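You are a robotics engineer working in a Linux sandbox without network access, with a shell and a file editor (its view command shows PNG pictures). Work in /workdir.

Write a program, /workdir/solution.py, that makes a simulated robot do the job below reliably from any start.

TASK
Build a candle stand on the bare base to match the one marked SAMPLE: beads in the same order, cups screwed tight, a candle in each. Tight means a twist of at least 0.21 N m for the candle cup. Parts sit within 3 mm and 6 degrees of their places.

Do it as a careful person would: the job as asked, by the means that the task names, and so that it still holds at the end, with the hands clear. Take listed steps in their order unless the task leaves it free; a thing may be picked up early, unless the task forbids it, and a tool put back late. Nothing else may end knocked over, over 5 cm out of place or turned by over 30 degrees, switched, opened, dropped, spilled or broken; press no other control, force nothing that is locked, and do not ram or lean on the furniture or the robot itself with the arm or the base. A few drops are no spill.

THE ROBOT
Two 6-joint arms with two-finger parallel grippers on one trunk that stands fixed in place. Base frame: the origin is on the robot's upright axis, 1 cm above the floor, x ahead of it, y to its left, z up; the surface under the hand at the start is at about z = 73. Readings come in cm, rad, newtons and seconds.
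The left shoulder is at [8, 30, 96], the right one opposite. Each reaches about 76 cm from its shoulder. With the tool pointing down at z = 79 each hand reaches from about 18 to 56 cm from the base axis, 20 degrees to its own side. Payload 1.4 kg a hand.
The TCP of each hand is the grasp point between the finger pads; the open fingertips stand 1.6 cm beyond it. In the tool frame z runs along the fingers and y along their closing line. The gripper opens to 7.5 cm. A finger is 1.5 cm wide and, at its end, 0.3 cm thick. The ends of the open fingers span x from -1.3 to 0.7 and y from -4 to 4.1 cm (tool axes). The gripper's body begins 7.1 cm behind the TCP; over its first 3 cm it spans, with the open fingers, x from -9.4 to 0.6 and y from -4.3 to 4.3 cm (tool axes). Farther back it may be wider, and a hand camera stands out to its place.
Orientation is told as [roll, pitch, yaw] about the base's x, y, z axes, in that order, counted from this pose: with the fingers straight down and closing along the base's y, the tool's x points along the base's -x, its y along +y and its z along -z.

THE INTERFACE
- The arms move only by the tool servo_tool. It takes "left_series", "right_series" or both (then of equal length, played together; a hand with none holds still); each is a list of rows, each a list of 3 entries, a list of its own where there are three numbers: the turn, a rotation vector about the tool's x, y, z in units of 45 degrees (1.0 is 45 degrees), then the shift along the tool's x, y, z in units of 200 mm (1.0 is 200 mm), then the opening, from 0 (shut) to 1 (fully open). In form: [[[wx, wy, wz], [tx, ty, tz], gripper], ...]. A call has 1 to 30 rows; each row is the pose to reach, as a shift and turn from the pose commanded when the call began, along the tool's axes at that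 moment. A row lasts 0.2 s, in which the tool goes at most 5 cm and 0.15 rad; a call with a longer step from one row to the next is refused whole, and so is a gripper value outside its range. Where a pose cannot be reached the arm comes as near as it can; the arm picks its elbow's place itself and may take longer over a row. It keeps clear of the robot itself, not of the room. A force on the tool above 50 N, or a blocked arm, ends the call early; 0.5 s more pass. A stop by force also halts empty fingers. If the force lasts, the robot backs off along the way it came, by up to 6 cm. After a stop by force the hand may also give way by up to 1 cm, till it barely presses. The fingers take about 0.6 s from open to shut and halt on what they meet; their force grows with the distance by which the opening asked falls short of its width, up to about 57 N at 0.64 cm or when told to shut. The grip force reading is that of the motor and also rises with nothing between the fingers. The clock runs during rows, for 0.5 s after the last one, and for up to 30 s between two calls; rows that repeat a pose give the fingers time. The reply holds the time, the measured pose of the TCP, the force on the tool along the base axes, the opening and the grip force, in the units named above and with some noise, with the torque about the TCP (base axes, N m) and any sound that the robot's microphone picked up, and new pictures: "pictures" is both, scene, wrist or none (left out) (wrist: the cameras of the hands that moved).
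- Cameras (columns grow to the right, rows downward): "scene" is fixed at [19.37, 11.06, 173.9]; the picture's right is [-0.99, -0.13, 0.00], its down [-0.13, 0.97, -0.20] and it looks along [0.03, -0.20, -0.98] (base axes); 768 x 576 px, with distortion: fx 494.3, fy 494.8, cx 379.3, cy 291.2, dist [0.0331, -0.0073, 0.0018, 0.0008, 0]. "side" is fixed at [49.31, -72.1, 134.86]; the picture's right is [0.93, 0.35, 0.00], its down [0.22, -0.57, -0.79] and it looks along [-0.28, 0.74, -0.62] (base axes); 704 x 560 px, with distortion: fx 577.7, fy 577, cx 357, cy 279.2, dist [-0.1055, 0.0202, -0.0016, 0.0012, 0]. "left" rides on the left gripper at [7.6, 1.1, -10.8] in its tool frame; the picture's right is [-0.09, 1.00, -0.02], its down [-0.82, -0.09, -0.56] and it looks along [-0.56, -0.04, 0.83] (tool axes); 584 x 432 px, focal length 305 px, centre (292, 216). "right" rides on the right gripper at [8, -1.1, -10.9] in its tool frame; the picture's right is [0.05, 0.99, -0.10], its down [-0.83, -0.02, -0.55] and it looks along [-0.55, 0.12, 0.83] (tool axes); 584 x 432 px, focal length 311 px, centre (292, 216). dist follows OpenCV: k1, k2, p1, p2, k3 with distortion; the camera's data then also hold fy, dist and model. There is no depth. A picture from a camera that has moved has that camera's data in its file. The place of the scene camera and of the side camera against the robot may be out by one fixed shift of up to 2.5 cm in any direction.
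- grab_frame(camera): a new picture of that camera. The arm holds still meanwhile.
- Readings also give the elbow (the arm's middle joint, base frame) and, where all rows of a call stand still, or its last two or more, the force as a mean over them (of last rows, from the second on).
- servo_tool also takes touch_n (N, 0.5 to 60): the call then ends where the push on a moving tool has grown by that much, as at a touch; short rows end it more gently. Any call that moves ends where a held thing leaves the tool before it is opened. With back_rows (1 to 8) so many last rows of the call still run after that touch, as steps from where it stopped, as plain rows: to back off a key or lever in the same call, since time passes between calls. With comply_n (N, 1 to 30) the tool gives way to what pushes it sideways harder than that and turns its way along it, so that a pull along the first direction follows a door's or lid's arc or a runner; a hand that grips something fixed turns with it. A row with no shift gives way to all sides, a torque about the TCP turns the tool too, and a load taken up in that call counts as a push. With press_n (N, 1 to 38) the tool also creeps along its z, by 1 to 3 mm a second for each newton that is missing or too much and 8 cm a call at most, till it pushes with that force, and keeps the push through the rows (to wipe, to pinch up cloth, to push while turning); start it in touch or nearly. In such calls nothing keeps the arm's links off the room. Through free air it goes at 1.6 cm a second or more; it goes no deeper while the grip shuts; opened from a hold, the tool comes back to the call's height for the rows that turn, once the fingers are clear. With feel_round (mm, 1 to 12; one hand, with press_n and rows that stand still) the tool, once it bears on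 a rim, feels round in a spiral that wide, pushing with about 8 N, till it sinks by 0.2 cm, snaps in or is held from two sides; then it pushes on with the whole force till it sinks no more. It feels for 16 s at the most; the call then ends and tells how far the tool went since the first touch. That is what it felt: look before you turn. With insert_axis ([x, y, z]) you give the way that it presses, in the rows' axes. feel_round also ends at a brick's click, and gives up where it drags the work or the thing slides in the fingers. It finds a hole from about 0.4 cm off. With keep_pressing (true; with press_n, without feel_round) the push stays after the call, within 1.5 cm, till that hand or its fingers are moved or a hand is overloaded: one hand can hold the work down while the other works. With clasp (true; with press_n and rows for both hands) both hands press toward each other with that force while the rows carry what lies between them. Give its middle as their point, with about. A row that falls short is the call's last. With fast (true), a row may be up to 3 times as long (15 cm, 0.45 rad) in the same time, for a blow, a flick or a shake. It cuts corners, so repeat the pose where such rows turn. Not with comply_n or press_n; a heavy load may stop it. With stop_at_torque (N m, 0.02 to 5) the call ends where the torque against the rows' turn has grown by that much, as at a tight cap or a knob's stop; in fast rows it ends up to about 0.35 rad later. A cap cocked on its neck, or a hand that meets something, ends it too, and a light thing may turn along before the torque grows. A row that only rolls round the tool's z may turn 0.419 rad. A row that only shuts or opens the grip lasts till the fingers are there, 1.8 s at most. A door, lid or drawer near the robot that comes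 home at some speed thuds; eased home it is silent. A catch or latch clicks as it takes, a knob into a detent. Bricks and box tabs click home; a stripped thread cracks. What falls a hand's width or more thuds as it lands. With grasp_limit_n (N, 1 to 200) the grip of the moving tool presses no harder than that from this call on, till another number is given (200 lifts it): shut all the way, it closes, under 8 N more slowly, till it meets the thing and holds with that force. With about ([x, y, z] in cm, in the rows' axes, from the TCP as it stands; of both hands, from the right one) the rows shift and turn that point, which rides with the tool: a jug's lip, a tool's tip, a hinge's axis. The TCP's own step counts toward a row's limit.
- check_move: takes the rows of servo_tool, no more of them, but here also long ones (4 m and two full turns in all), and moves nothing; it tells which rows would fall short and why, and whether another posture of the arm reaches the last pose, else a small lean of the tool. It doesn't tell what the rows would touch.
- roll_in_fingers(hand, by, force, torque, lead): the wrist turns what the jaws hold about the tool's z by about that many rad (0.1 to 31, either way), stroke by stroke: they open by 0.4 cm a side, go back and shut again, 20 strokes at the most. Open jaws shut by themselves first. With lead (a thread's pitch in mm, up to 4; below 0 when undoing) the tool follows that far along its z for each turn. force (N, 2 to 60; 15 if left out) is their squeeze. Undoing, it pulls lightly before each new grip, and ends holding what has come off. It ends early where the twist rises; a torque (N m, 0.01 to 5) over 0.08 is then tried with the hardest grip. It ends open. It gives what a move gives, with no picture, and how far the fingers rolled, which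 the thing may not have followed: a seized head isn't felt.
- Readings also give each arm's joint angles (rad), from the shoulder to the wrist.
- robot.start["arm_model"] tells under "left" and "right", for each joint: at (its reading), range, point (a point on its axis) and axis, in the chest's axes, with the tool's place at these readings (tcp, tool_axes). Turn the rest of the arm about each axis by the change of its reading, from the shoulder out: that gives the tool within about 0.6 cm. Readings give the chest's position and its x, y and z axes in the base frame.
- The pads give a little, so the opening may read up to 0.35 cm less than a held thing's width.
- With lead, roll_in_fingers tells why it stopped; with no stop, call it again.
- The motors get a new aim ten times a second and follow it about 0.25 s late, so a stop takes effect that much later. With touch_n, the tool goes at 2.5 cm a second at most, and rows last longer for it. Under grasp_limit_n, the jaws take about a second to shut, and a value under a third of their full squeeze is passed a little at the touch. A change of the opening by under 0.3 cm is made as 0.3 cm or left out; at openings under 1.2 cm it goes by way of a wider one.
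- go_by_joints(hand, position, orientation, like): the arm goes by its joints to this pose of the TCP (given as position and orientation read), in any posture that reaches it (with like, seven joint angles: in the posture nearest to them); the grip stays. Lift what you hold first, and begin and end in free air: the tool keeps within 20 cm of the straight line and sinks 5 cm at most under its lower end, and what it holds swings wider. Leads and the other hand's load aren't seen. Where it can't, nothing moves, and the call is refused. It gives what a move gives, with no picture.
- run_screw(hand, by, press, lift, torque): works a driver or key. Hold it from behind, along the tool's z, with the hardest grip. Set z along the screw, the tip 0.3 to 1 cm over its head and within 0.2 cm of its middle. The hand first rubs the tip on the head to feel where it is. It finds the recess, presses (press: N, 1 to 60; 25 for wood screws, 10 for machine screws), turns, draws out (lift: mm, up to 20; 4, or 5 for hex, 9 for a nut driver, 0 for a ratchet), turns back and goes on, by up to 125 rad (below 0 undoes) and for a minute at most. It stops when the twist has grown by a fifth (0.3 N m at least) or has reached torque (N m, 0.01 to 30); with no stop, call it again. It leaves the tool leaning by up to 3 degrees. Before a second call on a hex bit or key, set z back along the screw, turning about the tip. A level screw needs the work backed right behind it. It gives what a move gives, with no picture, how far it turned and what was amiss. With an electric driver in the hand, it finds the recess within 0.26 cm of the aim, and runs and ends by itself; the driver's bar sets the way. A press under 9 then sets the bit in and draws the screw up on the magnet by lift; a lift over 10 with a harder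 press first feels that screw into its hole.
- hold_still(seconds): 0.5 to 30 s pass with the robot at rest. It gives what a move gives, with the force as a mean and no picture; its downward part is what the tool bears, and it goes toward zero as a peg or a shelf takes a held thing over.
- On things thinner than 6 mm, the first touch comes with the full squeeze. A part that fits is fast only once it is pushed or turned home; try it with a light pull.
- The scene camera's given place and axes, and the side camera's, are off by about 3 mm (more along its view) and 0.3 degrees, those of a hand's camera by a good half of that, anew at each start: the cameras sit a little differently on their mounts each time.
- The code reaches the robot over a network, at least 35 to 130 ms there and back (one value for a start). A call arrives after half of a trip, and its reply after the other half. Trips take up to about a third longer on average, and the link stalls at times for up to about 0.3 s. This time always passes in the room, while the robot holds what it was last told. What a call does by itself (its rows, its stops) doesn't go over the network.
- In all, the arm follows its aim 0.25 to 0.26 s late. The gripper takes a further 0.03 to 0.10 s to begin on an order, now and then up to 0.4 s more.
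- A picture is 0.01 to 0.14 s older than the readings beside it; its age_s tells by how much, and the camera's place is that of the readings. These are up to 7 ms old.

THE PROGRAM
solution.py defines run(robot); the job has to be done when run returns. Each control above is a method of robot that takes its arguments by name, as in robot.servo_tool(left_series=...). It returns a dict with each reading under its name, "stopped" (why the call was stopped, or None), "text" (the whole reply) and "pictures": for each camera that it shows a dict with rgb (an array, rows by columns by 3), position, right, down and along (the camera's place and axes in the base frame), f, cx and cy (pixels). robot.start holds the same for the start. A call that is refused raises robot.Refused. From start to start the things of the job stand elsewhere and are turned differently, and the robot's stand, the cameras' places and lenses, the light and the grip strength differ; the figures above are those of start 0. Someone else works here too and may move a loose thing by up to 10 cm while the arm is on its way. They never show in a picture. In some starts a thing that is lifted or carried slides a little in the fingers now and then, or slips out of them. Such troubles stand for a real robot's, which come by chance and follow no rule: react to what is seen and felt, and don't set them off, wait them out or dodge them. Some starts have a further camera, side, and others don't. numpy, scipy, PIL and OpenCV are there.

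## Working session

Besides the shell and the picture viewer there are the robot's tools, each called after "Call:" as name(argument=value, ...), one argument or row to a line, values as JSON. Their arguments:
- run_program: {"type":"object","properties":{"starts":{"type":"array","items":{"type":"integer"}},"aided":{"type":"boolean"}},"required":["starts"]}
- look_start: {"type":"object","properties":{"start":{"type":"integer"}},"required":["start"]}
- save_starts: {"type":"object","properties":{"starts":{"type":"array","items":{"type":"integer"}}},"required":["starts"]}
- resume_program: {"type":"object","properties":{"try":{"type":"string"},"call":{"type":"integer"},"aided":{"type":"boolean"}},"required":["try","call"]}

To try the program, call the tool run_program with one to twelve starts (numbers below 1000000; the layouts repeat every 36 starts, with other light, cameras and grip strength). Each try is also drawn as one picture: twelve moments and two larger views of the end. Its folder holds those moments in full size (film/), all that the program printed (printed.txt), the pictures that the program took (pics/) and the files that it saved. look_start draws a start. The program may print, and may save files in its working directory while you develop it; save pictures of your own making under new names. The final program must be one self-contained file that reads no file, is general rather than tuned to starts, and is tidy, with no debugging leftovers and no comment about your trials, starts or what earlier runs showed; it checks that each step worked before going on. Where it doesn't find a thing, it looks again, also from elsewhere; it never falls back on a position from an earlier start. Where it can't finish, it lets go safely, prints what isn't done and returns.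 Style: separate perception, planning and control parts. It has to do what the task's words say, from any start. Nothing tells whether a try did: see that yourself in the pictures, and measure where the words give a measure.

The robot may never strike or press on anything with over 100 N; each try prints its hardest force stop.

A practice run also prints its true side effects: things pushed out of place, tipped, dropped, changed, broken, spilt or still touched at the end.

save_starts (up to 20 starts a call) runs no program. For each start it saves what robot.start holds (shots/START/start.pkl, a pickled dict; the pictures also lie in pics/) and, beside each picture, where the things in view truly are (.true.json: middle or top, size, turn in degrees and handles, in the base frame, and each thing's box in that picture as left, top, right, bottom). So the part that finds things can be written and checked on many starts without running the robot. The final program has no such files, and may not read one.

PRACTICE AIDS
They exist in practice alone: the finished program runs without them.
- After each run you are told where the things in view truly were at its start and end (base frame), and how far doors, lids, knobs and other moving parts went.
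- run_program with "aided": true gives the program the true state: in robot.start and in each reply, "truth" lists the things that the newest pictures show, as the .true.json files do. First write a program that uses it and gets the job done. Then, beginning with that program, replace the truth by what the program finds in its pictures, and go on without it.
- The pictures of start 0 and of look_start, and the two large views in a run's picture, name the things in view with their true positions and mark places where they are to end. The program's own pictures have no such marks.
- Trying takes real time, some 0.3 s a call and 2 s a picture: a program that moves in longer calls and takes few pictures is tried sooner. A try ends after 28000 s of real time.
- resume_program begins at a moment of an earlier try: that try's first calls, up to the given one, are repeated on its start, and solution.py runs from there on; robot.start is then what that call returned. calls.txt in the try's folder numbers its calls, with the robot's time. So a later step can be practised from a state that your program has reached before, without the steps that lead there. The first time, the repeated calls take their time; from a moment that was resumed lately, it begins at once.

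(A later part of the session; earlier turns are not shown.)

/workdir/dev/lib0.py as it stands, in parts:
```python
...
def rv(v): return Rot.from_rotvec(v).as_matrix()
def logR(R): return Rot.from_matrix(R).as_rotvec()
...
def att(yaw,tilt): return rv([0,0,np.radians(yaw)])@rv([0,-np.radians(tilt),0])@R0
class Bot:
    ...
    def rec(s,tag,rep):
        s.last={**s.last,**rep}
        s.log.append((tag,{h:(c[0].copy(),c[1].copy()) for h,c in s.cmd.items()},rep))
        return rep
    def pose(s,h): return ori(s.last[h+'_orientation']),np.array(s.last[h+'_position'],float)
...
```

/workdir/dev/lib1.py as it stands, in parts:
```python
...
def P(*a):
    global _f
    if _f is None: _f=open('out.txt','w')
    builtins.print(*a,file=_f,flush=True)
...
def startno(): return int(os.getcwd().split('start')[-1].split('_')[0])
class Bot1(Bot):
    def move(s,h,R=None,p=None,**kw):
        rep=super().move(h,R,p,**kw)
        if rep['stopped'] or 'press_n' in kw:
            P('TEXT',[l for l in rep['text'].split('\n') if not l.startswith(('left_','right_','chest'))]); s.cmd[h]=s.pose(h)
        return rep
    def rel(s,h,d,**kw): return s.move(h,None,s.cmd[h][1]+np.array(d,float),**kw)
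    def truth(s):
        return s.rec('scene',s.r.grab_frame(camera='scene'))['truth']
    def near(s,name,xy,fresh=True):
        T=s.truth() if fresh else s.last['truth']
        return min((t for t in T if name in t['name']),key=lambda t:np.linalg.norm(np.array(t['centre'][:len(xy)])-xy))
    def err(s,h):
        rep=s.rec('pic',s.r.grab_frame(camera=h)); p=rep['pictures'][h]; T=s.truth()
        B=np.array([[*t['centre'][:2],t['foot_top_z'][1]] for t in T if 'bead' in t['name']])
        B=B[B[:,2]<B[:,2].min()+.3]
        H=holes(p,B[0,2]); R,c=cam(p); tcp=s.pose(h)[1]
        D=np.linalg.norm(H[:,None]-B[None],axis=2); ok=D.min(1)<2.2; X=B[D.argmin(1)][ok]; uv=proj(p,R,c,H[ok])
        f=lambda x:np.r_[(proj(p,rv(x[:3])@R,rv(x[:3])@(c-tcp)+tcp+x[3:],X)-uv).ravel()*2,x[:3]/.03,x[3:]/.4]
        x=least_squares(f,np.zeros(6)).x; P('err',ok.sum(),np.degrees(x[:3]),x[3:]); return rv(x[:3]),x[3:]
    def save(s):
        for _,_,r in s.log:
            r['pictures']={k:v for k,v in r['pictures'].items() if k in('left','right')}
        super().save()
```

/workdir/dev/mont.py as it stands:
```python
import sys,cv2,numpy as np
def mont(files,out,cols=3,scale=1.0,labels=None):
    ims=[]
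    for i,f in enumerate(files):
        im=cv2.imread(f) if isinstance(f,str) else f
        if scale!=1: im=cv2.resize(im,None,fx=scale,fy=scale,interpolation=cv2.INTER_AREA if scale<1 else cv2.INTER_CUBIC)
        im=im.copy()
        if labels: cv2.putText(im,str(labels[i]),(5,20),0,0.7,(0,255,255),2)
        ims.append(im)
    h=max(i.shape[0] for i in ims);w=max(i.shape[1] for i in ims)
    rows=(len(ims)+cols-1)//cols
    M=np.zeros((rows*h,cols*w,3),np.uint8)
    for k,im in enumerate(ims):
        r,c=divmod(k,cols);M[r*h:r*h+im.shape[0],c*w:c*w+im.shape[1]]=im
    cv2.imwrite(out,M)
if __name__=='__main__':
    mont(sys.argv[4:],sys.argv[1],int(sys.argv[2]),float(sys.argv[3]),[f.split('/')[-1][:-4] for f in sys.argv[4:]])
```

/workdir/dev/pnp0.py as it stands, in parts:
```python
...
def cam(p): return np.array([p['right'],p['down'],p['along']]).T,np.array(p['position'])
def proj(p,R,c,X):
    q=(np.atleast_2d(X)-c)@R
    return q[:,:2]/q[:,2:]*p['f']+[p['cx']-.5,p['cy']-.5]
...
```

View /workdir/view/a.png

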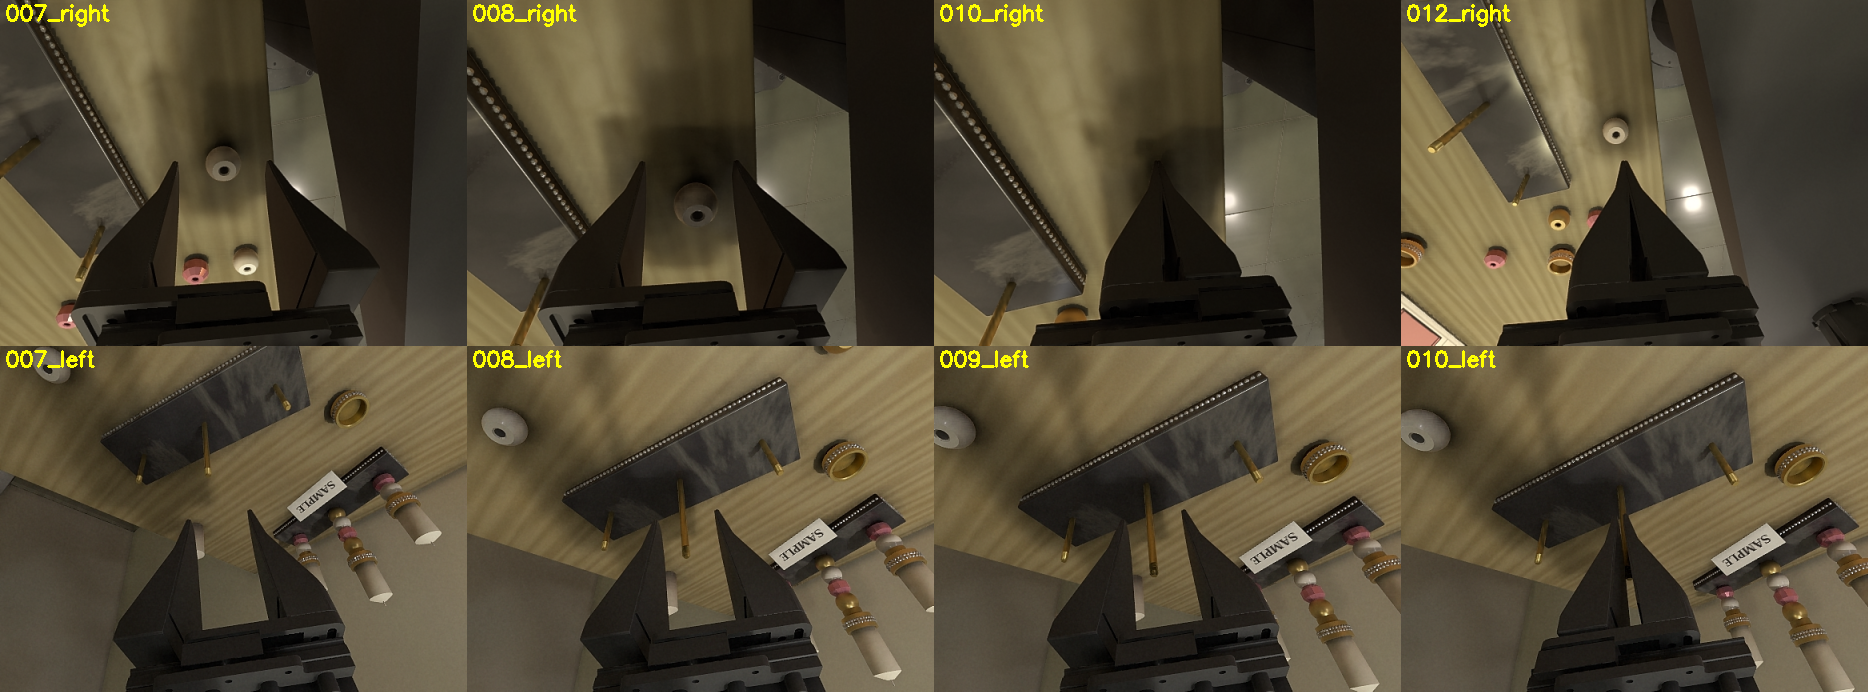

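```bash
cd /workdir; python3 dev/pnp0.py runs/005_start4 runs/005_start40 > /tmp/o.txt; cat > dev/cal0.py <<'E'
import sys; sys.path.insert(0,'dev')
from pnp0 import *
J=[0,1,3,4,5,6]
def fk(m,q):
    R=np.eye(3);t=np.array([0,0,96.]);ax=[];pt=[]
    for k,j in enumerate(J):
        a=np.array(m['axis'][j]);a/=np.linalg.norm(a);p=np.array(m['point'][j])
        ax.append(R@a);pt.append(R@p+t)
        Q=cv2.Rodrigues(a*(q[k]-m['at'][j]))[0]
        t=t+R@(p-Q@p);R=R@Q
    return R@np.array(m['tool_axes']).T,R@np.array(m['tcp'])+t,np.array(ax),np.array(pt)
if __name__=='__main__':
  for run in sys.argv[1:]:
    M,obs=pickle.load(open(run+'/obs.pkl','rb')); m=M['left']
    obs=[o for o in obs if o[0]=='left']
    log=pickle.load(open(run+'/log.pkl','rb'))
    fine=[(c,r) for t,c,r in log if t=='fine']
    if run.endswith('4'):
        print('fine: cmd, read, true')
        p0=fine[0][0]['left'][1]
        for (c,r),o in list(zip(fine,obs[2:]))[::2]:
            h,q,Rt,tcp,p,X,uv=o;R,cc=cam(p)
            x=least_squares(lambda x:(proj(p,rv(x[:3])@R,rv(x[:3])@(cc-tcp)+tcp+x[3:],X)-uv).ravel(),np.zeros(6)).x
            print(c['left'][1]-p0,np.array(r['left_position'])-p0,x[3:],np.degrees(x[:3]),len(X))
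    obs=[o for o in obs[44:] if len(o[5])>=3]
    D=[]
    for h,q,Rt,tcp,p,X,uv in obs:
        Rf,pf,ax,pt=fk(m,np.array(q)[J])
        Jm=np.vstack([ax.T,np.cross(ax,tcp-pt).T])
        coms=[(1,(pt[1]+pt[2])/2,1.4),(2,(pt[2]+pt[3])/2,1.0),(3,pt[4],.45),(4,pt[5],.4),(5,pt[5]+Rf[:,2]*5,.6)]
        tau=np.array([sum(np.cross(c-pt[k],[0,0,-9.81*ms])@ax[k]/100 for l,c,ms in coms if l>=k) for k in range(6)])
        D.append((Jm,tau,pf-tcp,np.degrees(logR(Rf@Rt.T))))
    print(run,'fk-read',np.mean([d[2] for d in D],0),np.std([d[2] for d in D],0),np.std([d[3] for d in D],0))
    def res(x,use):
        out=[]
        for (h,q,Rt,tcp,p,X,uv),(Jm,tau,_,_) in zip(obs,D):
            R,c=cam(p)
            e=Jm@(x[:6]*use[0]+x[6:12]*tau*use[1]+use[4]*x[24:30]*np.tanh(tau/.05))
            e=e+use[2]*np.r_[Rt@x[12:15],Rt@x[15:18]]+use[3]*np.r_[x[18:21],x[21:24]+np.cross(x[18:21],tcp-[6,30,92])]
            E=cv2.Rodrigues(e[:3])[0]
            out.append((proj(p,E@R,E@(c-tcp)+tcp+e[3:],X)-uv).ravel())
        return np.r_[np.concatenate(out),x*1e-1]
    for use in [(1,0,0,0,0),(0,0,1,0,0),(1,0,1,0,0),(1,1,1,0,0),(1,0,1,1,0),(1,1,1,1,0),(1,1,1,1,1)]:
        r=least_squares(res,np.zeros(30),args=(use,),loss='soft_l1');x=r.x
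        print(use,'med %.2f rms %.2f'%(np.median(abs(r.fun)),np.std(r.fun)),'off',np.degrees(x[:6]),'flex',np.degrees(x[6:12]),'tool',np.degrees(x[12:15]),x[15:18],'base',np.degrees(x[18:21]),x[21:24],np.degrees(x[24:]) if use[4] else '')
E
python3 dev/cal0.py runs/005_start4 runs/005_start40
```

```text
fine: cmd, read, true
[0. 0. 0.] [-0.23  0.01  0.06] [ 0.03 -0.61  0.4 ] [-2.06 -0.79 -3.4 ] 5
[0.14 0.   0.  ] [-0.02  0.03  0.03] [-0.01 -0.67  0.3 ] [-1.89 -0.99 -3.32] 5
[0.28 0.   0.  ] [ 0.15 -0.06  0.04] [-0.02 -0.58  0.36] [-2.11 -0.99 -3.44] 5
[0.14 0.   0.  ] [ 0.16 -0.05  0.04] [-0.04 -0.58  0.37] [-2.1  -1.   -3.43] 5
[0. 0. 0.] [ 0.    0.02 -0.06] [-0.   -0.65  0.3 ] [-1.95 -0.96 -3.32] 5
[-0.14  0.    0.  ] [-0.16  0.04 -0.09] [-0.05 -0.54  0.32] [-2.06 -1.09 -3.33] 5
[-0.28  0.    0.  ] [-0.29  0.02 -0.09] [ 0.1  -0.52  0.3 ] [-1.98 -0.79 -3.19] 5
[-0.35  0.07  0.  ] [-0.31  0.13 -0.11] [ 0.01 -0.58  0.32] [-2.07 -0.98 -3.28] 5
[-0.35  0.21  0.  ] [-0.34  0.2  -0.11] [ 0.01 -0.6   0.34] [-2.07 -0.88 -3.42] 5
[-0.35  0.35  0.  ] [-0.39  0.26 -0.12] [-0.01 -0.65  0.29] [-2.   -1.01 -3.36] 5
[-0.35  0.21  0.  ] [-0.41  0.22 -0.13] [ 0.01 -0.6   0.31] [-2.02 -1.04 -3.31] 5
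[-0.35  0.07  0.  ] [-0.43  0.15 -0.13] [ 0.02 -0.52  0.32] [-2.   -1.08 -3.18] 5
[-0.35 -0.07  0.  ] [-0.43  0.14 -0.13] [ 0.02 -0.49  0.34] [-2.06 -1.02 -3.19] 5
[-0.35 -0.21  0.  ] [-0.41 -0.09 -0.05] [ 0.07 -0.44  0.36] [-2.07 -0.93 -3.15] 5
[-0.35 -0.28  0.07] [-0.41 -0.08 -0.05] [ 0.08 -0.45  0.36] [-2.08 -0.9  -3.16] 5
[-0.35 -0.28  0.21] [-0.36 -0.09  0.14] [ 0.09 -0.45  0.32] [-2.12 -0.93 -3.15] 5
[-0.35 -0.28  0.35] [-0.3  -0.14  0.25] [ 0.09 -0.45  0.32] [-2.06 -0.86 -3.2 ] 5
[-0.35 -0.28  0.21] [-0.33 -0.17  0.26] [ 0.13 -0.42  0.38] [-2.14 -0.69 -3.24] 5
[-0.35 -0.28  0.07] [-0.32 -0.16  0.24] [ 0.13 -0.43  0.37] [-2.11 -0.66 -3.25] 5
[-0.35 -0.28 -0.07] [-0.34 -0.17  0.07] [ 0.07 -0.42  0.38] [-2.14 -0.86 -3.2 ] 5
[-0.35 -0.28 -0.21] [-0.29 -0.18  0.06] [ 0.12 -0.42  0.39] [-2.12 -0.7  -3.26] 5
runs/005_start4 fk-read [ 0.   -0.01 -0.01] [0.02 0.02 0.03] [0.06 0.06 0.06]
(1, 0, 0, 0, 0) med 0.91 rms 1.41 off [ 0.22 -1.76  1.66 -2.25 -1.63 -3.18] flex [0. 0. 0. 0. 0. 0.] tool [0. 0. 0.] [0. 0. 0.] base [0. 0. 0.] [0. 0. 0.] 
(0, 0, 1, 0, 0) med 2.58 rms 5.94 off [0. 0. 0. 0. 0. 0.] flex [0. 0. 0. 0. 0. 0.] tool [1.93 0.6  3.25] [-0.59 -0.52 -0.48] base [0. 0. 0.] [0. 0. 0.] 
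(1, 0, 1, 0, 0) med 0.46 rms 0.81 off [-0.06  0.21  0.85 -2.35 -1.83 -3.98] flex [-0.  0.  0.  0.  0.  0.] tool [-0.21 -0.19 -0.69] [ 0.13 -0.26 -0.87] base [0. 0. 0.] [0. 0. 0.] 
(1, 1, 1, 0, 0) med 0.36 rms 0.63 off [-0.02 -3.03  3.57 -2.81 -1.79  0.75] flex [-0.    0.16 -0.3   0.93  2.05 -0.  ] tool [-0.4   0.17  4.  ] [-0.02  0.02 -0.22] base [0. 0. 0.] [0. 0. 0.] 
(1, 0, 1, 1, 0) med 0.35 rms 0.60 off [-0.24  1.11  0.12 -2.35 -1.73  1.2 ] flex [ 0. -0.  0. -0. -0.  0.] tool [-0.07  0.06  4.86] [ 0.03  0.18 -0.93] base [-0.06 -1.09  0.23] [-0.7  -0.15 -0.46] 
(1, 1, 1, 1, 0) med 0.31 rms 0.53 off [-0.24 -2.75  2.66 -2.69 -1.69 -2.76] flex [ 0.    0.15 -0.19  0.94  2.1   0.  ] tool [-0.09  0.23  0.87] [-0.05 -0.12 -0.11] base [ 0.34 -0.03  0.2 ] [-0.28 -0.34  0.17] 
(1, 1, 1, 1, 1) med 0.28 rms 0.47 off [-0.23 -0.9   0.95 -2.84 -1.73 -4.  ] flex [-0.    0.12 -0.09  0.73  1.63 -0.  ] tool [-0.08  0.21 -0.36] [-0.04 -0.22  0.03] base [ 0.24 -0.35  0.23] [-0.39 -0.28  0.4 ] [ 0.   -0.9   0.95  0.11  0.08  0.  ]
runs/005_start40 fk-read [ 0. -0. -0.] [0.02 0.02 0.03] [0.05 0.06 0.05]
(1, 0, 0, 0, 0) med 1.10 rms 2.37 off [ 0.14 -2.08  1.87 -2.12 -1.34 -3.18] flex [0. 0. 0. 0. 0. 0.] tool [0. 0. 0.] [0. 0. 0.] base [0. 0. 0.] [0. 0. 0.] 
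(0, 0, 1, 0, 0) med 2.71 rms 6.05 off [0. 0. 0. 0. 0. 0.] flex [0. 0. 0. 0. 0. 0.] tool [1.88 0.97 3.45] [-0.55 -0.22 -0.75] base [0. 0. 0.] [0. 0. 0.] 
(1, 0, 1, 0, 0) med 0.47 rms 1.66 off [-0.06  0.39  0.75 -2.4  -1.77 -5.02] flex [-0.  0.  0.  0. -0.  0.] tool [-0.28 -0.5  -1.69] [ 0.42 -0.06 -1.12] base [0. 0. 0.] [0. 0. 0.] 
(1, 1, 1, 0, 0) med 0.43 rms 1.59 off [-0.07 -3.39  3.24 -3.04 -1.77  0.62] flex [-0.    0.19 -0.19  0.9   1.98 -0.  ] tool [-0.53  0.02  3.94] [ 0.21  0.28 -0.45] base [0. 0. 0.] [0. 0. 0.] 
(1, 0, 1, 1, 0) med 0.41 rms 1.58 off [-0.25  0.99  0.16 -2.51 -1.75  9.73] flex [ 0.  0.  0.  0. -0. -0.] tool [-0.24 -0.17 13.41] [ 0.3   1.1  -1.14] base [ 0.08 -0.89  0.23] [-0.69 -0.12 -0.38] 
(1, 1, 1, 1, 0) med 0.35 rms 1.53 off [-0.24 -2.7   2.33 -2.93 -1.72  6.85] flex [-0.    0.16 -0.14  1.07  2.05  0.  ] tool [-0.31  0.05 10.56] [ 0.2   0.86 -0.23] base [0.39 0.13 0.28] [-0.36 -0.28  0.38] 
(1, 1, 1, 1, 1) med 0.35 rms 1.51 off [-0.28 -0.67  0.65 -3.15 -1.76  1.1 ] flex [-0.    0.12  0.    0.81  1.73 -0.  ] tool [-0.3   0.03  4.84] [ 0.21  0.42 -0.06] base [ 0.22 -0.34  0.26] [-0.5  -0.22  0.72] [-0.   -0.67  0.65  0.13  0.08  0.  ]
```

```bash
cd /workdir; cat >> dev/lib1.py <<'E'
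def show(t): P('  TRUE',t['name'],t['centre'],'yaw',t['yaw'],'tilt',t['tilt'],t['foot_top_z'],{k:v for k,v in t.items() if k not in('name','centre','yaw','tilt','foot_top_z','size')}); return t
def pick(b,h,name,xy,R,e,dz,force=20,g=.7):
    t=b.near(name,xy); c=np.array(t['centre'])
    b.move(h,R,c-e+[0,0,15],g=g)
    b.move(h,R,c-e+[0,0,5+dz],pictures='wrist',hold=1)
    b.move(h,R,c-e+[0,0,dz],step=1.5,pictures='wrist',hold=1)
    b.move(h,g=0,grasp_limit_n=force,pictures='wrist')
    show(b.near(name,c))
    b.rel(h,[0,0,15],pictures='wrist')
def held(b,h,name):
    T=b.truth()+b.rec('pic',b.r.grab_frame(camera=h))['truth']
    return show(min((t for t in T if name in t['name']),key=lambda t:np.linalg.norm(np.array(t['centre'])-b.pose(h)[1])))
def align(b,h,name,goal,n=3):
    for i in range(n):
        d=goal-np.array(held(b,h,name)['centre'])
        if np.linalg.norm(d[:2])<.06 and abs(d[2])<.25: break
        b.rel(h,d,tag='align')
    else: held(b,h,name)
def text(rep): P('TEXT',[l for l in rep['text'].split('\n') if not l.startswith(('left_','right_','chest'))])
E
cat > solution.py <<'E'
import sys; sys.path.insert(0,'/workdir/dev')
from lib1 import *
h='right'
def pre(b):
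    b.move('left',att(0,0),[28,42,102])
    b.move(h,att(40,0),[30,0,95],hold=2); E,e=b.err(h)
    t=b.near('base',[0,0]); tip=np.array([*t['centre'][:2],t['foot_top_z'][1]])
    return E,e,tip
def B(b):
    E,e,tip=pre(b); R=E.T@att(50,0)
    pick(b,h,'pearl',[23.2,.3],R,e,.8)
    b.move(h,R,tip-e+[0,0,5]); held(b,h,'pearl')
    for off in [(0,0),(.1,0),(0,.2),(-.2,0),(.3,0)]:
        P('OFF',off)
        align(b,h,'pearl',tip+[*off,1.6])
        b.rel(h,[0,0,-2],step=.25,tag='down'); held(b,h,'pearl')
        if off[0]==.3:
            b.rel(h,[0,0,1.2],step=.5)
            text(b.move(h,press_n=6,feel_round=5,hold=3)); held(b,h,'pearl'); show(b.near('base',[0,0]))
        else: b.rel(h,[0,0,2],step=.5,tag='up')
    b.rel(h,[0,0,-5],step=.5,tag='down'); held(b,h,'pearl')
    text(b.move(h,g=.7)); held(b,h,'pearl')
    b.rel(h,[0,0,12],pictures='wrist')
def D(b):
    E,e,tip=pre(b); R=E.T@att(20,0)
    pick(b,h,'cup',[37,-34.3],R,e,.8,g=.8)
    b.move(h,E.T@att(40,0),tip-e+[0,0,5]); held(b,h,'cup')
    align(b,h,'cup',tip+[0,0,1.8])
    for i in range(4): b.rel(h,[0,0,-.4],step=.2,tag='down'); held(b,h,'cup')
    for i in range(8):
        t0=time.time()
        rep=b.rec('roll',b.r.roll_in_fingers(hand=h,by=3.14,force=20,torque=.26,lead=1.5)); text(rep); P(b.pose(h)[1],rep[h+'_orientation'],rep[h+'_wrist_torque'],rep[h+'_grip_width'],time.time()-t0); held(b,h,'cup'); show(b.near('base',[0,0],False))
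def run(robot):
    b=Bot1(robot)
    try: {0:B,36:D}[startno()](b)
    except Exception:
        import traceback; P(traceback.format_exc())
    finally: b.save()
E
```

```text
(no output)
```

Call:
run_program(
  starts=[0,36],
  aided=true,
)

```text
start 0: the program ran to its end; ended at 76 s after 92 calls; force stops 0; side effects: none; picture: runs/006_start0/film.png
truly, at the start (base frame, cm): bare stand base middle [33.8, -7.1, 78.6], turned -99.0 degrees; crystal bead middle [47.8, 12.1, 74.1], turned -46.0 degrees; pearl bead middle [23.2, 0.3, 74.1], turned -117.0 degrees; wax candle middle [18.6, -22.3, 76.4], turned -17.0 degrees; metal bead middle [35.8, 9.3, 74.1], turned 10.0 degrees; pearl bead middle [25.8, 12.9, 74.1], turned -120.0 degrees; crystal bead middle [22.9, -34.9, 74.1], turned -149.0 degrees; metal bead middle [53.8, -0.8, 74.1], turned 74.0 degrees; wax candle middle [24.7, -16.2, 76.4], turned -149.0 degrees; crystal bead middle [31.3, 11.8, 74.1], turned -114.0 degrees; pearl bead middle [35.1, 27.7, 74.1], turned -128.0 degrees; wax candle middle [48.6, -19.7, 76.4], turned -65.0 degrees; candle cup middle [37.0, -34.3, 74.4], turned 68.0 degrees; candle cup middle [56.3, 5.2, 74.4], turned 112.0 degrees; candle cup middle [39.5, 16.5, 74.4], turned -111.0 degrees; earring box middle [45.7, 44.2, 73.9], turned -86.0 degrees
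truly, at the end (base frame, cm): bare stand base middle [33.8, -7.1, 78.6], turned -99.0 degrees; crystal bead middle [47.8, 12.1, 74.1], turned -46.0 degrees; pearl bead middle [34.3, -5.3, 76.2], turned -39.0 degrees; wax candle middle [18.6, -22.3, 76.4], turned -17.0 degrees; metal bead middle [35.8, 9.3, 74.1], turned 10.0 degrees; pearl bead middle [25.8, 12.9, 74.1], turned -120.0 degrees; crystal bead middle [22.9, -34.9, 74.1], turned -149.0 degrees; metal bead middle [53.8, -0.8, 74.1], turned 74.0 degrees; wax candle middle [24.7, -16.2, 76.4], turned -149.0 degrees; crystal bead middle [31.3, 11.8, 74.1], turned -114.0 degrees; pearl bead middle [35.1, 27.7, 74.1], turned -128.0 degrees; wax candle middle [48.6, -19.7, 76.4], turned -65.0 degrees; candle cup middle [37.0, -34.3, 74.4], turned 68.0 degrees; candle cup middle [56.3, 5.2, 74.4], turned 112.0 degrees; candle cup middle [39.5, 16.5, 74.4], turned -111.0 degrees; earring box middle [45.7, 44.2, 73.9], turned -86.0 degrees

start 36: the program ran to its end; ended at 143 s after 62 calls; force stops 0; side effects: cs cup0 is still touched; picture: runs/006_start36/film.png
truly, at the start (base frame, cm): bare stand base middle [33.8, -7.1, 78.6], turned -99.0 degrees; crystal bead middle [47.8, 12.1, 74.1], turned -46.0 degrees; pearl bead middle [23.2, 0.3, 74.1], turned -117.0 degrees; wax candle middle [18.6, -22.3, 76.4], turned -17.0 degrees; metal bead middle [35.8, 9.3, 74.1], turned 10.0 degrees; pearl bead middle [25.8, 12.9, 74.1], turned -120.0 degrees; crystal bead middle [22.9, -34.9, 74.1], turned -149.0 degrees; metal bead middle [53.8, -0.8, 74.1], turned 74.0 degrees; wax candle middle [24.7, -16.2, 76.4], turned -149.0 degrees; crystal bead middle [31.3, 11.8, 74.1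], turned -114.0 degrees; pearl bead middle [35.1, 27.7, 74.1], turned -128.0 degrees; wax candle middle [48.6, -19.7, 76.4], turned -65.0 degrees; candle cup middle [37.0, -34.3, 74.4], turned 68.0 degrees; candle cup middle [56.3, 5.2, 74.4], turned 112.0 degrees; candle cup middle [39.5, 16.5, 74.4], turned -111.0 degrees; earring box middle [45.7, 44.2, 73.9], turned -86.0 degrees
truly, at the end (base frame, cm): bare stand base middle [33.8, -6.6, 78.6], turned -99.0 degrees; crystal bead middle [47.8, 12.1, 74.1], turned -46.0 degrees; pearl bead middle [23.2, 0.3, 74.1], turned -117.0 degrees; wax candle middle [18.6, -22.3, 76.4], turned -17.0 degrees; metal bead middle [35.8, 9.3, 74.1], turned 10.0 degrees; pearl bead middle [25.8, 12.9, 74.1], turned -120.0 degrees; crystal bead middle [22.9, -34.9, 74.1], turned -149.0 degrees; metal bead middle [53.8, -0.8, 74.1], turned 74.0 degrees; wax candle middle [24.7, -16.2, 76.4], turned -149.0 degrees; crystal bead middle [31.3, 11.8, 74.1], turned -114.0 degrees; pearl bead middle [35.1, 27.7, 74.1], turned -128.0 degrees; wax candle middle [48.6, -19.7, 76.4], turned -65.0 degrees; candle cup middle [33.8, -6.6, 85.0], turned -9.0 degrees; candle cup middle [56.3, 5.2, 74.4], turned 112.0 degrees; candle cup middle [39.5, 16.5, 74.4], turned -111.0 degrees; earring box middle [45.7, 44.2, 73.9], turned -86.0 degrees
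```

```bash
cd /workdir; cat runs/006_start0/out.txt runs/006_start36/out.txt | cut -c1-420| grep -v '^align' | sed 's/real [0-9.]* //; s/ {}$//; s/ None$//'
```

```text
move left t=1.4 err [-0.11  0.04 -0.02] [ 0.1 -0.1  0.1] F [-4.8, -2.4, -4.6] [0.08, -0.07, 0.06] w 7.5 0.1
move right t=4.3 err [-0.05 -0.05  0.11] [ 0.3 -0.1 -0.3] F [-2.9, -4.2, -1.1] [0.01, -0.02, -0.01] w 7.5 0.0
err 5 [ 0.36  0.74 -1.69] [-0.29 -0.25  0.2 ]
move right t=6.5 err [ 0.08  0.14 -0.05] [ 0.1  0.3 -0.6] F [3.1, 5.7, 0.7] [-0.02, 0.08, -0.04] w 5.3 0.1
move right t=7.9 err [-0.02  0.22  0.25] [ 0.6 -0.  -0.4] F [0.1, -0.6, 1.1] [0.0, 0.05, -0.01] w 5.3 0.1
move right t=9.6 err [0.02 0.27 0.31] [ 0.6  0.  -0.3] F [-0.8, -0.4, 0.1] [-0.03, 0.02, -0.02] w 5.3 0.1
move right t=12.2 err [0.   0.18 0.16] [ 0.2 -0.1 -0.1] F [-0.7, -1.4, 0.8] [0.02, 0.03, 0.04] w 2.7 15.5
  TRUE pearl bead [23.3, 0.2, 74.1] yaw -116.0 tilt 0 [73.0, 75.2]
move right t=14.0 err [-0.03 -0.18 -0.31] [-0.2  0.2 -0.1] F [2.0, 2.1, -0.5] [0.07, -0.04, 0.05] w 2.68 16.9
move right t=15.5 err [0.12 0.09 0.05] [ 0.3 -0.4 -0.2] F [-5.4, -4.7, -2.3] [0.02, -0.03, -0.09] w 2.68 17.3
  TRUE pearl bead [33.9, -7.1, 87.9] yaw -115.0 tilt 1 [86.9, 89.0]
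OFF (0, 0)
  TRUE pearl bead [33.9, -7.1, 87.9] yaw -115.0 tilt 1 [86.9, 89.0]
  TRUE pearl bead [33.8, -7.1, 85.9] yaw -115.0 tilt 1 [84.8, 87.0]
down right t=19.7 err [0.08 0.01 0.34] [ 0.3 -0.5 -0.2] F [0.1, 0.6, 1.1] [-0.02, 0.0, -0.01] w 2.68 16.1
  TRUE pearl bead [33.8, -7.2, 84.1] yaw -115.0 tilt 1 [83.0, 85.2]
up right t=21.4 err [-0.06 -0.15 -0.37] [-0.2  0.2 -0.2] F [-1.8, -0.6, -2.4] [0.06, -0.04, -0.02] w 2.68 17.2
OFF (0.1, 0)
  TRUE pearl bead [33.6, -7.3, 85.3] yaw -115.0 tilt 0 [84.2, 86.4]
  TRUE pearl bead [34.0, -7.0, 86.0] yaw -115.0 tilt 1 [84.9, 87.1]
  TRUE pearl bead [33.9, -7.1, 85.9] yaw -115.0 tilt 1 [84.8, 87.0]
down right t=26.3 err [0.14 0.11 1.32] [ 0.4 -0.6 -0.1] F [3.0, 2.8, 6.2] [0.02, 0.08, -0.01] w 2.68 17.3
  TRUE pearl bead [34.0, -7.0, 85.2] yaw -115.0 tilt 1 [84.1, 86.3]
up right t=28.1 err [-0.11 -0.11 -0.35] [-0.1  0.1 -0.1] F [2.8, 2.9, -0.3] [0.03, 0.01, -0.01] w 2.68 16.9
OFF (0, 0.2)
  TRUE pearl bead [33.8, -7.2, 85.4] yaw -115.0 tilt 0 [84.3, 86.5]
  TRUE pearl bead [34.0, -7.0, 85.9] yaw -115.0 tilt 0 [84.8, 87.0]
  TRUE pearl bead [33.9, -6.9, 85.9] yaw -115.0 tilt 0 [84.8, 87.0]
  TRUE pearl bead [33.7, -7.0, 85.6] yaw -115.0 tilt 0 [84.6, 86.7]
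down right t=34.1 err [0.22 0.03 1.43] [ 0.7 -0.8 -0.1] F [4.9, 3.6, 8.7] [0.0, 0.07, 0.01] w 2.68 16.7
  TRUE pearl bead [33.9, -6.8, 85.2] yaw -115.0 tilt 1 [84.1, 86.3]
up right t=36.0 err [-0.02 -0.22 -0.1 ] [-0.  -0.1 -0.1] F [0.5, -0.8, -1.2] [0.0, -0.05, 0.01] w 2.68 16.8
OFF (-0.2, 0)
  TRUE pearl bead [33.6, -7.0, 85.6] yaw -115.0 tilt 0 [84.5, 86.7]
  TRUE pearl bead [33.6, -7.0, 85.6] yaw -115.0 tilt 0 [84.5, 86.7]
  TRUE pearl bead [33.6, -7.0, 85.6] yaw -115.0 tilt 0 [84.6, 86.7]
  TRUE pearl bead [33.6, -7.0, 85.7] yaw -115.0 tilt 0 [84.6, 86.8]
down right t=42.1 err [ 0.13 -0.05  0.47] [ 0.2 -0.7 -0.1] F [0.1, -0.2, 0.7] [-0.06, 0.0, 0.0] w 2.68 16.7
  TRUE pearl bead [33.7, -7.1, 84.5] yaw -115.0 tilt 1 [83.4, 85.6]
up right t=44.0 err [ 0.02 -0.18 -0.39] [-0.5 -0.1 -0.1] F [-0.6, 0.1, -1.7] [-0.02, -0.07, 0.0] w 2.68 16.2
OFF (0.3, 0)
  TRUE pearl bead [33.6, -7.2, 85.6] yaw -115.0 tilt 0 [84.5, 86.7]
  TRUE pearl bead [34.0, -6.9, 86.2] yaw -115.0 tilt 1 [85.1, 87.3]
  TRUE pearl bead [34.2, -7.0, 85.9] yaw -115.0 tilt 1 [84.8, 87.0]
  TRUE pearl bead [34.1, -7.1, 85.6] yaw -115.0 tilt 1 [84.6, 86.7]
down right t=50.3 err [0.14 0.03 1.67] [ 0.1 -0.7 -0.1] F [1.6, 2.4, 8.6] [0.0, 0.11, -0.04] w 2.68 16.4
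  TRUE pearl bead [34.2, -7.1, 85.2] yaw -115.0 tilt 1 [84.1, 86.3]
move right t=51.9 err [0.16 0.03 0.52] [ 0.1 -0.7 -0.1] F [0.9, 1.7, 3.4] [-0.03, 0.02, -0.02] w 2.68 17.3
move right t=69.2 err [-0.09  0.33  0.49] [-1.1 -1.7 -0. ] F [-1.3, -3.3, 7.7] [-0.1, 0.01, 0.08] w 2.68 16.7
TEXT ['t: 69.2', "right joints allow a turn about the tool's z of: [2.269, -1.92]", 'the right tool went since the first touch: [-0.04, 0.05, 0.01]']
TEXT ['t: 69.2', "right joints allow a turn about the tool's z of: [2.269, -1.92]", 'the right tool went since the first touch: [-0.04, 0.05, 0.01]']
  TRUE pearl bead [34.2, -7.1, 85.2] yaw -115.0 tilt 2 [84.0, 86.3]
  TRUE bare stand base [33.8, -7.1, 78.6] yaw -99.0 tilt 0 [73.0, 84.1]
down right t=72.3 err [-0.12  1.23 -1.85] [1.6 0.7 0.1] F [6.0, 4.8, -1.6] [-0.08, -0.02, 0.01] w 2.68 17.2
  TRUE pearl bead [34.1, -5.6, 79.0] yaw -79.0 tilt 78 [77.1, 81.0]
move right t=73.7 err [-0.37  1.07 -1.85] [1.1 1.2 0.1] F [-1.5, -1.8, 0.2] [-0.02, -0.07, 0.03] w 5.28 0.0
TEXT ['t: 73.7', "right joints allow a turn about the tool's z of: [2.269, -1.92]"]
  TRUE pearl bead [34.3, -5.3, 76.2] yaw -39.0 tilt 90 [74.5, 77.9]
move right t=75.5 err [-0.35  0.79 -2.48] [ 0.6  1.9 -0.1] F [-1.1, -1.1, -2.3] [0.01, -0.04, -0.03] w 5.28 0.1
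move left t=1.4 err [ 0.08 -0.09 -0.19] [0.3 0.  0.2] F [-5.2, -3.7, -5.6] [0.04, -0.03, 0.07] w 7.5 0.0
move right t=4.6 err [-0.26 -0.04  0.12] [ 0.2 -0.2 -0.1] F [-1.1, -1.6, -0.1] [0.05, 0.02, 0.02] w 7.5 0.1
err 5 [ 0.1   0.67 -1.44] [ 0.08  0.13 -0.47]
move right t=8.1 err [-0.17  0.12  0.02] [-0.1  0.3  0. ] F [3.3, 0.7, 0.8] [-0.05, 0.09, -0.06] w 6.0 0.1
move right t=9.5 err [0.16 0.15 0.04] [-0.2 -0.4  0. ] F [-4.4, 0.6, 2.0] [-0.02, 0.05, -0.01] w 6.0 0.1
move right t=11.1 err [0.24 0.04 0.25] [-0.2 -0.4  0. ] F [-0.1, 0.7, 0.1] [-0.06, 0.06, -0.04] w 6.0 0.1
move right t=13.6 err [0.12 0.09 0.05] [ 0.1 -0.2  0. ] F [2.3, 0.5, 1.0] [0.03, 0.03, -0.02] w 3.66 16.0
  TRUE candle cup [37.0, -34.3, 74.4] yaw 67.0 tilt 0 [73.0, 75.7]
move right t=15.3 err [-0.02  0.01 -0.32] [0.1 0.4 0. ] F [-1.2, 0.7, -2.6] [0.01, -0.03, 0.01] w 3.66 15.9
move right t=17.5 err [-0.01 -0.08  0.01] [ 0.3 -0.  -0.1] F [-6.8, -5.5, -1.6] [-0.01, -0.02, 0.07] w 3.66 16.1
  TRUE candle cup [33.5, -7.5, 88.1] yaw 86.0 tilt 1 [86.7, 89.4]
  TRUE candle cup [33.5, -7.5, 88.1] yaw 86.0 tilt 1 [86.7, 89.4]
  TRUE candle cup [33.9, -7.2, 86.1] yaw 86.0 tilt 1 [84.7, 87.4]
  TRUE candle cup [33.9, -7.1, 85.9] yaw 86.0 tilt 1 [84.6, 87.3]
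  TRUE candle cup [33.7, -7.1, 85.8] yaw 86.0 tilt 1 [84.5, 87.2]
down right t=22.5 err [ 0.15 -0.04  0.25] [ 0.5 -0.2 -0.2] F [-0.6, -0.3, 0.9] [-0.02, 0.0, 0.02] w 3.66 16.4
  TRUE candle cup [33.8, -7.1, 85.5] yaw 86.0 tilt 1 [84.2, 86.9]
down right t=24.0 err [ 0.14 -0.06  0.14] [ 0.2 -0.1 -0.2] F [-1.7, -0.9, -0.6] [-0.01, 0.06, -0.02] w 3.66 16.1
  TRUE candle cup [33.8, -7.1, 85.0] yaw 86.0 tilt 0 [83.7, 86.3]
down right t=25.4 err [ 0.16 -0.06  0.53] [ 0.3 -0.2 -0.2] F [3.2, 2.5, 5.3] [-0.05, 0.05, -0.05] w 3.65 17.5
  TRUE candle cup [33.8, -7.1, 85.0] yaw 86.0 tilt 0 [83.7, 86.3]
down right t=26.9 err [ 0.13 -0.02  0.92] [ 0.2 -0.3 -0.1] F [3.4, 2.0, 5.5] [-0.05, 0.03, 0.02] w 3.65 16.7
  TRUE candle cup [33.8, -7.1, 85.0] yaw 86.0 tilt 0 [83.7, 86.3]
TEXT ['t: 56.4', 'fingers rolled: 1.798', 'strokes: 5', 'stopped: the arm has no room for the strokes']
[33.8  -7.34 86.01] [-0.004, -0.016, -1.473] [-0.1, -0.09, -0.03] 3.65 26.966251850128174
  TRUE candle cup [33.7, -7.1, 85.0] yaw -12.0 tilt 0 [83.6, 86.3]
  TRUE bare stand base [33.7, -7.1, 78.6] yaw -99.0 tilt 0 [73.0, 84.1]
TEXT ['t: 81.6', 'fingers rolled: 0.052', 'strokes: 3', 'stopped: the arm has no room for the strokes']
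[33.81 -7.74 85.67] [-0.011, -0.016, -1.486] [-0.06, -0.09, -0.05] 3.65 20.07278084754944
  TRUE candle cup [33.7, -7.1, 85.0] yaw -12.0 tilt 0 [83.6, 86.3]
  TRUE bare stand base [33.7, -7.1, 78.6] yaw -99.0 tilt 0 [73.0, 84.1]
TEXT ['t: 131.2', 'fingers rolled: 0.017', 'strokes: 1', 'stopped: the grip shut on nothing']
[33.72 -9.01 83.89] [-0.039, -0.051, -1.501] [-0.04, -0.02, 0.01] 0.03 27.408804178237915
  TRUE candle cup [33.8, -6.6, 85.0] yaw -9.0 tilt 0 [83.7, 86.3]
  TRUE bare stand base [33.8, -6.6, 78.6] yaw -99.0 tilt 0 [73.0, 84.1]
TEXT ['t: 133.6', 'fingers rolled: 0.0', 'strokes: 0', 'stopped: the jaws are shut, and hold nothing']
[33.72 -9.01 83.89] [-0.039, -0.051, -1.501] [-0.03, -0.01, -0.02] 0.03 1.4930040836334229
  TRUE candle cup [33.8, -6.6, 85.0] yaw -9.0 tilt 0 [83.7, 86.3]
  TRUE bare stand base [33.8, -6.6, 78.6] yaw -99.0 tilt 0 [73.0, 84.1]
TEXT ['t: 136.0', 'fingers rolled: 0.0', 'strokes: 0', 'stopped: the jaws are shut, and hold nothing']
[33.72 -9.01 83.89] [-0.039, -0.051, -1.501] [-0.05, 0.0, -0.02] 0.03 1.5806214809417725
  TRUE candle cup [33.8, -6.6, 85.0] yaw -9.0 tilt 0 [83.7, 86.3]
  TRUE bare stand base [33.8, -6.6, 78.6] yaw -99.0 tilt 0 [73.0, 84.1]
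TEXT ['t: 138.3', 'fingers rolled: 0.0', 'strokes: 0', 'stopped: the jaws are shut, and hold nothing']
[33.72 -9.01 83.89] [-0.039, -0.051, -1.501] [-0.02, 0.02, -0.03] 0.03 1.619499683380127
  TRUE candle cup [33.8, -6.6, 85.0] yaw -9.0 tilt 0 [83.7, 86.3]
  TRUE bare stand base [33.8, -6.6, 78.6] yaw -99.0 tilt 0 [73.0, 84.1]
TEXT ['t: 140.7', 'fingers rolled: 0.0', 'strokes: 0', 'stopped: the jaws are shut, and hold nothing']
[33.72 -9.01 83.89] [-0.04, -0.051, -1.501] [-0.03, 0.02, 0.0] 0.03 1.9697692394256592
  TRUE candle cup [33.8, -6.6, 85.0] yaw -9.0 tilt 0 [83.7, 86.3]
  TRUE bare stand base [33.8, -6.6, 78.6] yaw -99.0 tilt 0 [73.0, 84.1]
TEXT ['t: 143.0', 'fingers rolled: 0.0', 'strokes: 0', 'stopped: the jaws are shut, and hold nothing']
[33.72 -9.01 83.89] [-0.04, -0.051, -1.501] [-0.05, 0.02, -0.04] 0.03 1.7023344039916992
  TRUE candle cup [33.8, -6.6, 85.0] yaw -9.0 tilt 0 [83.7, 86.3]
  TRUE bare stand base [33.8, -6.6, 78.6] yaw -99.0 tilt 0 [73.0, 84.1]
```

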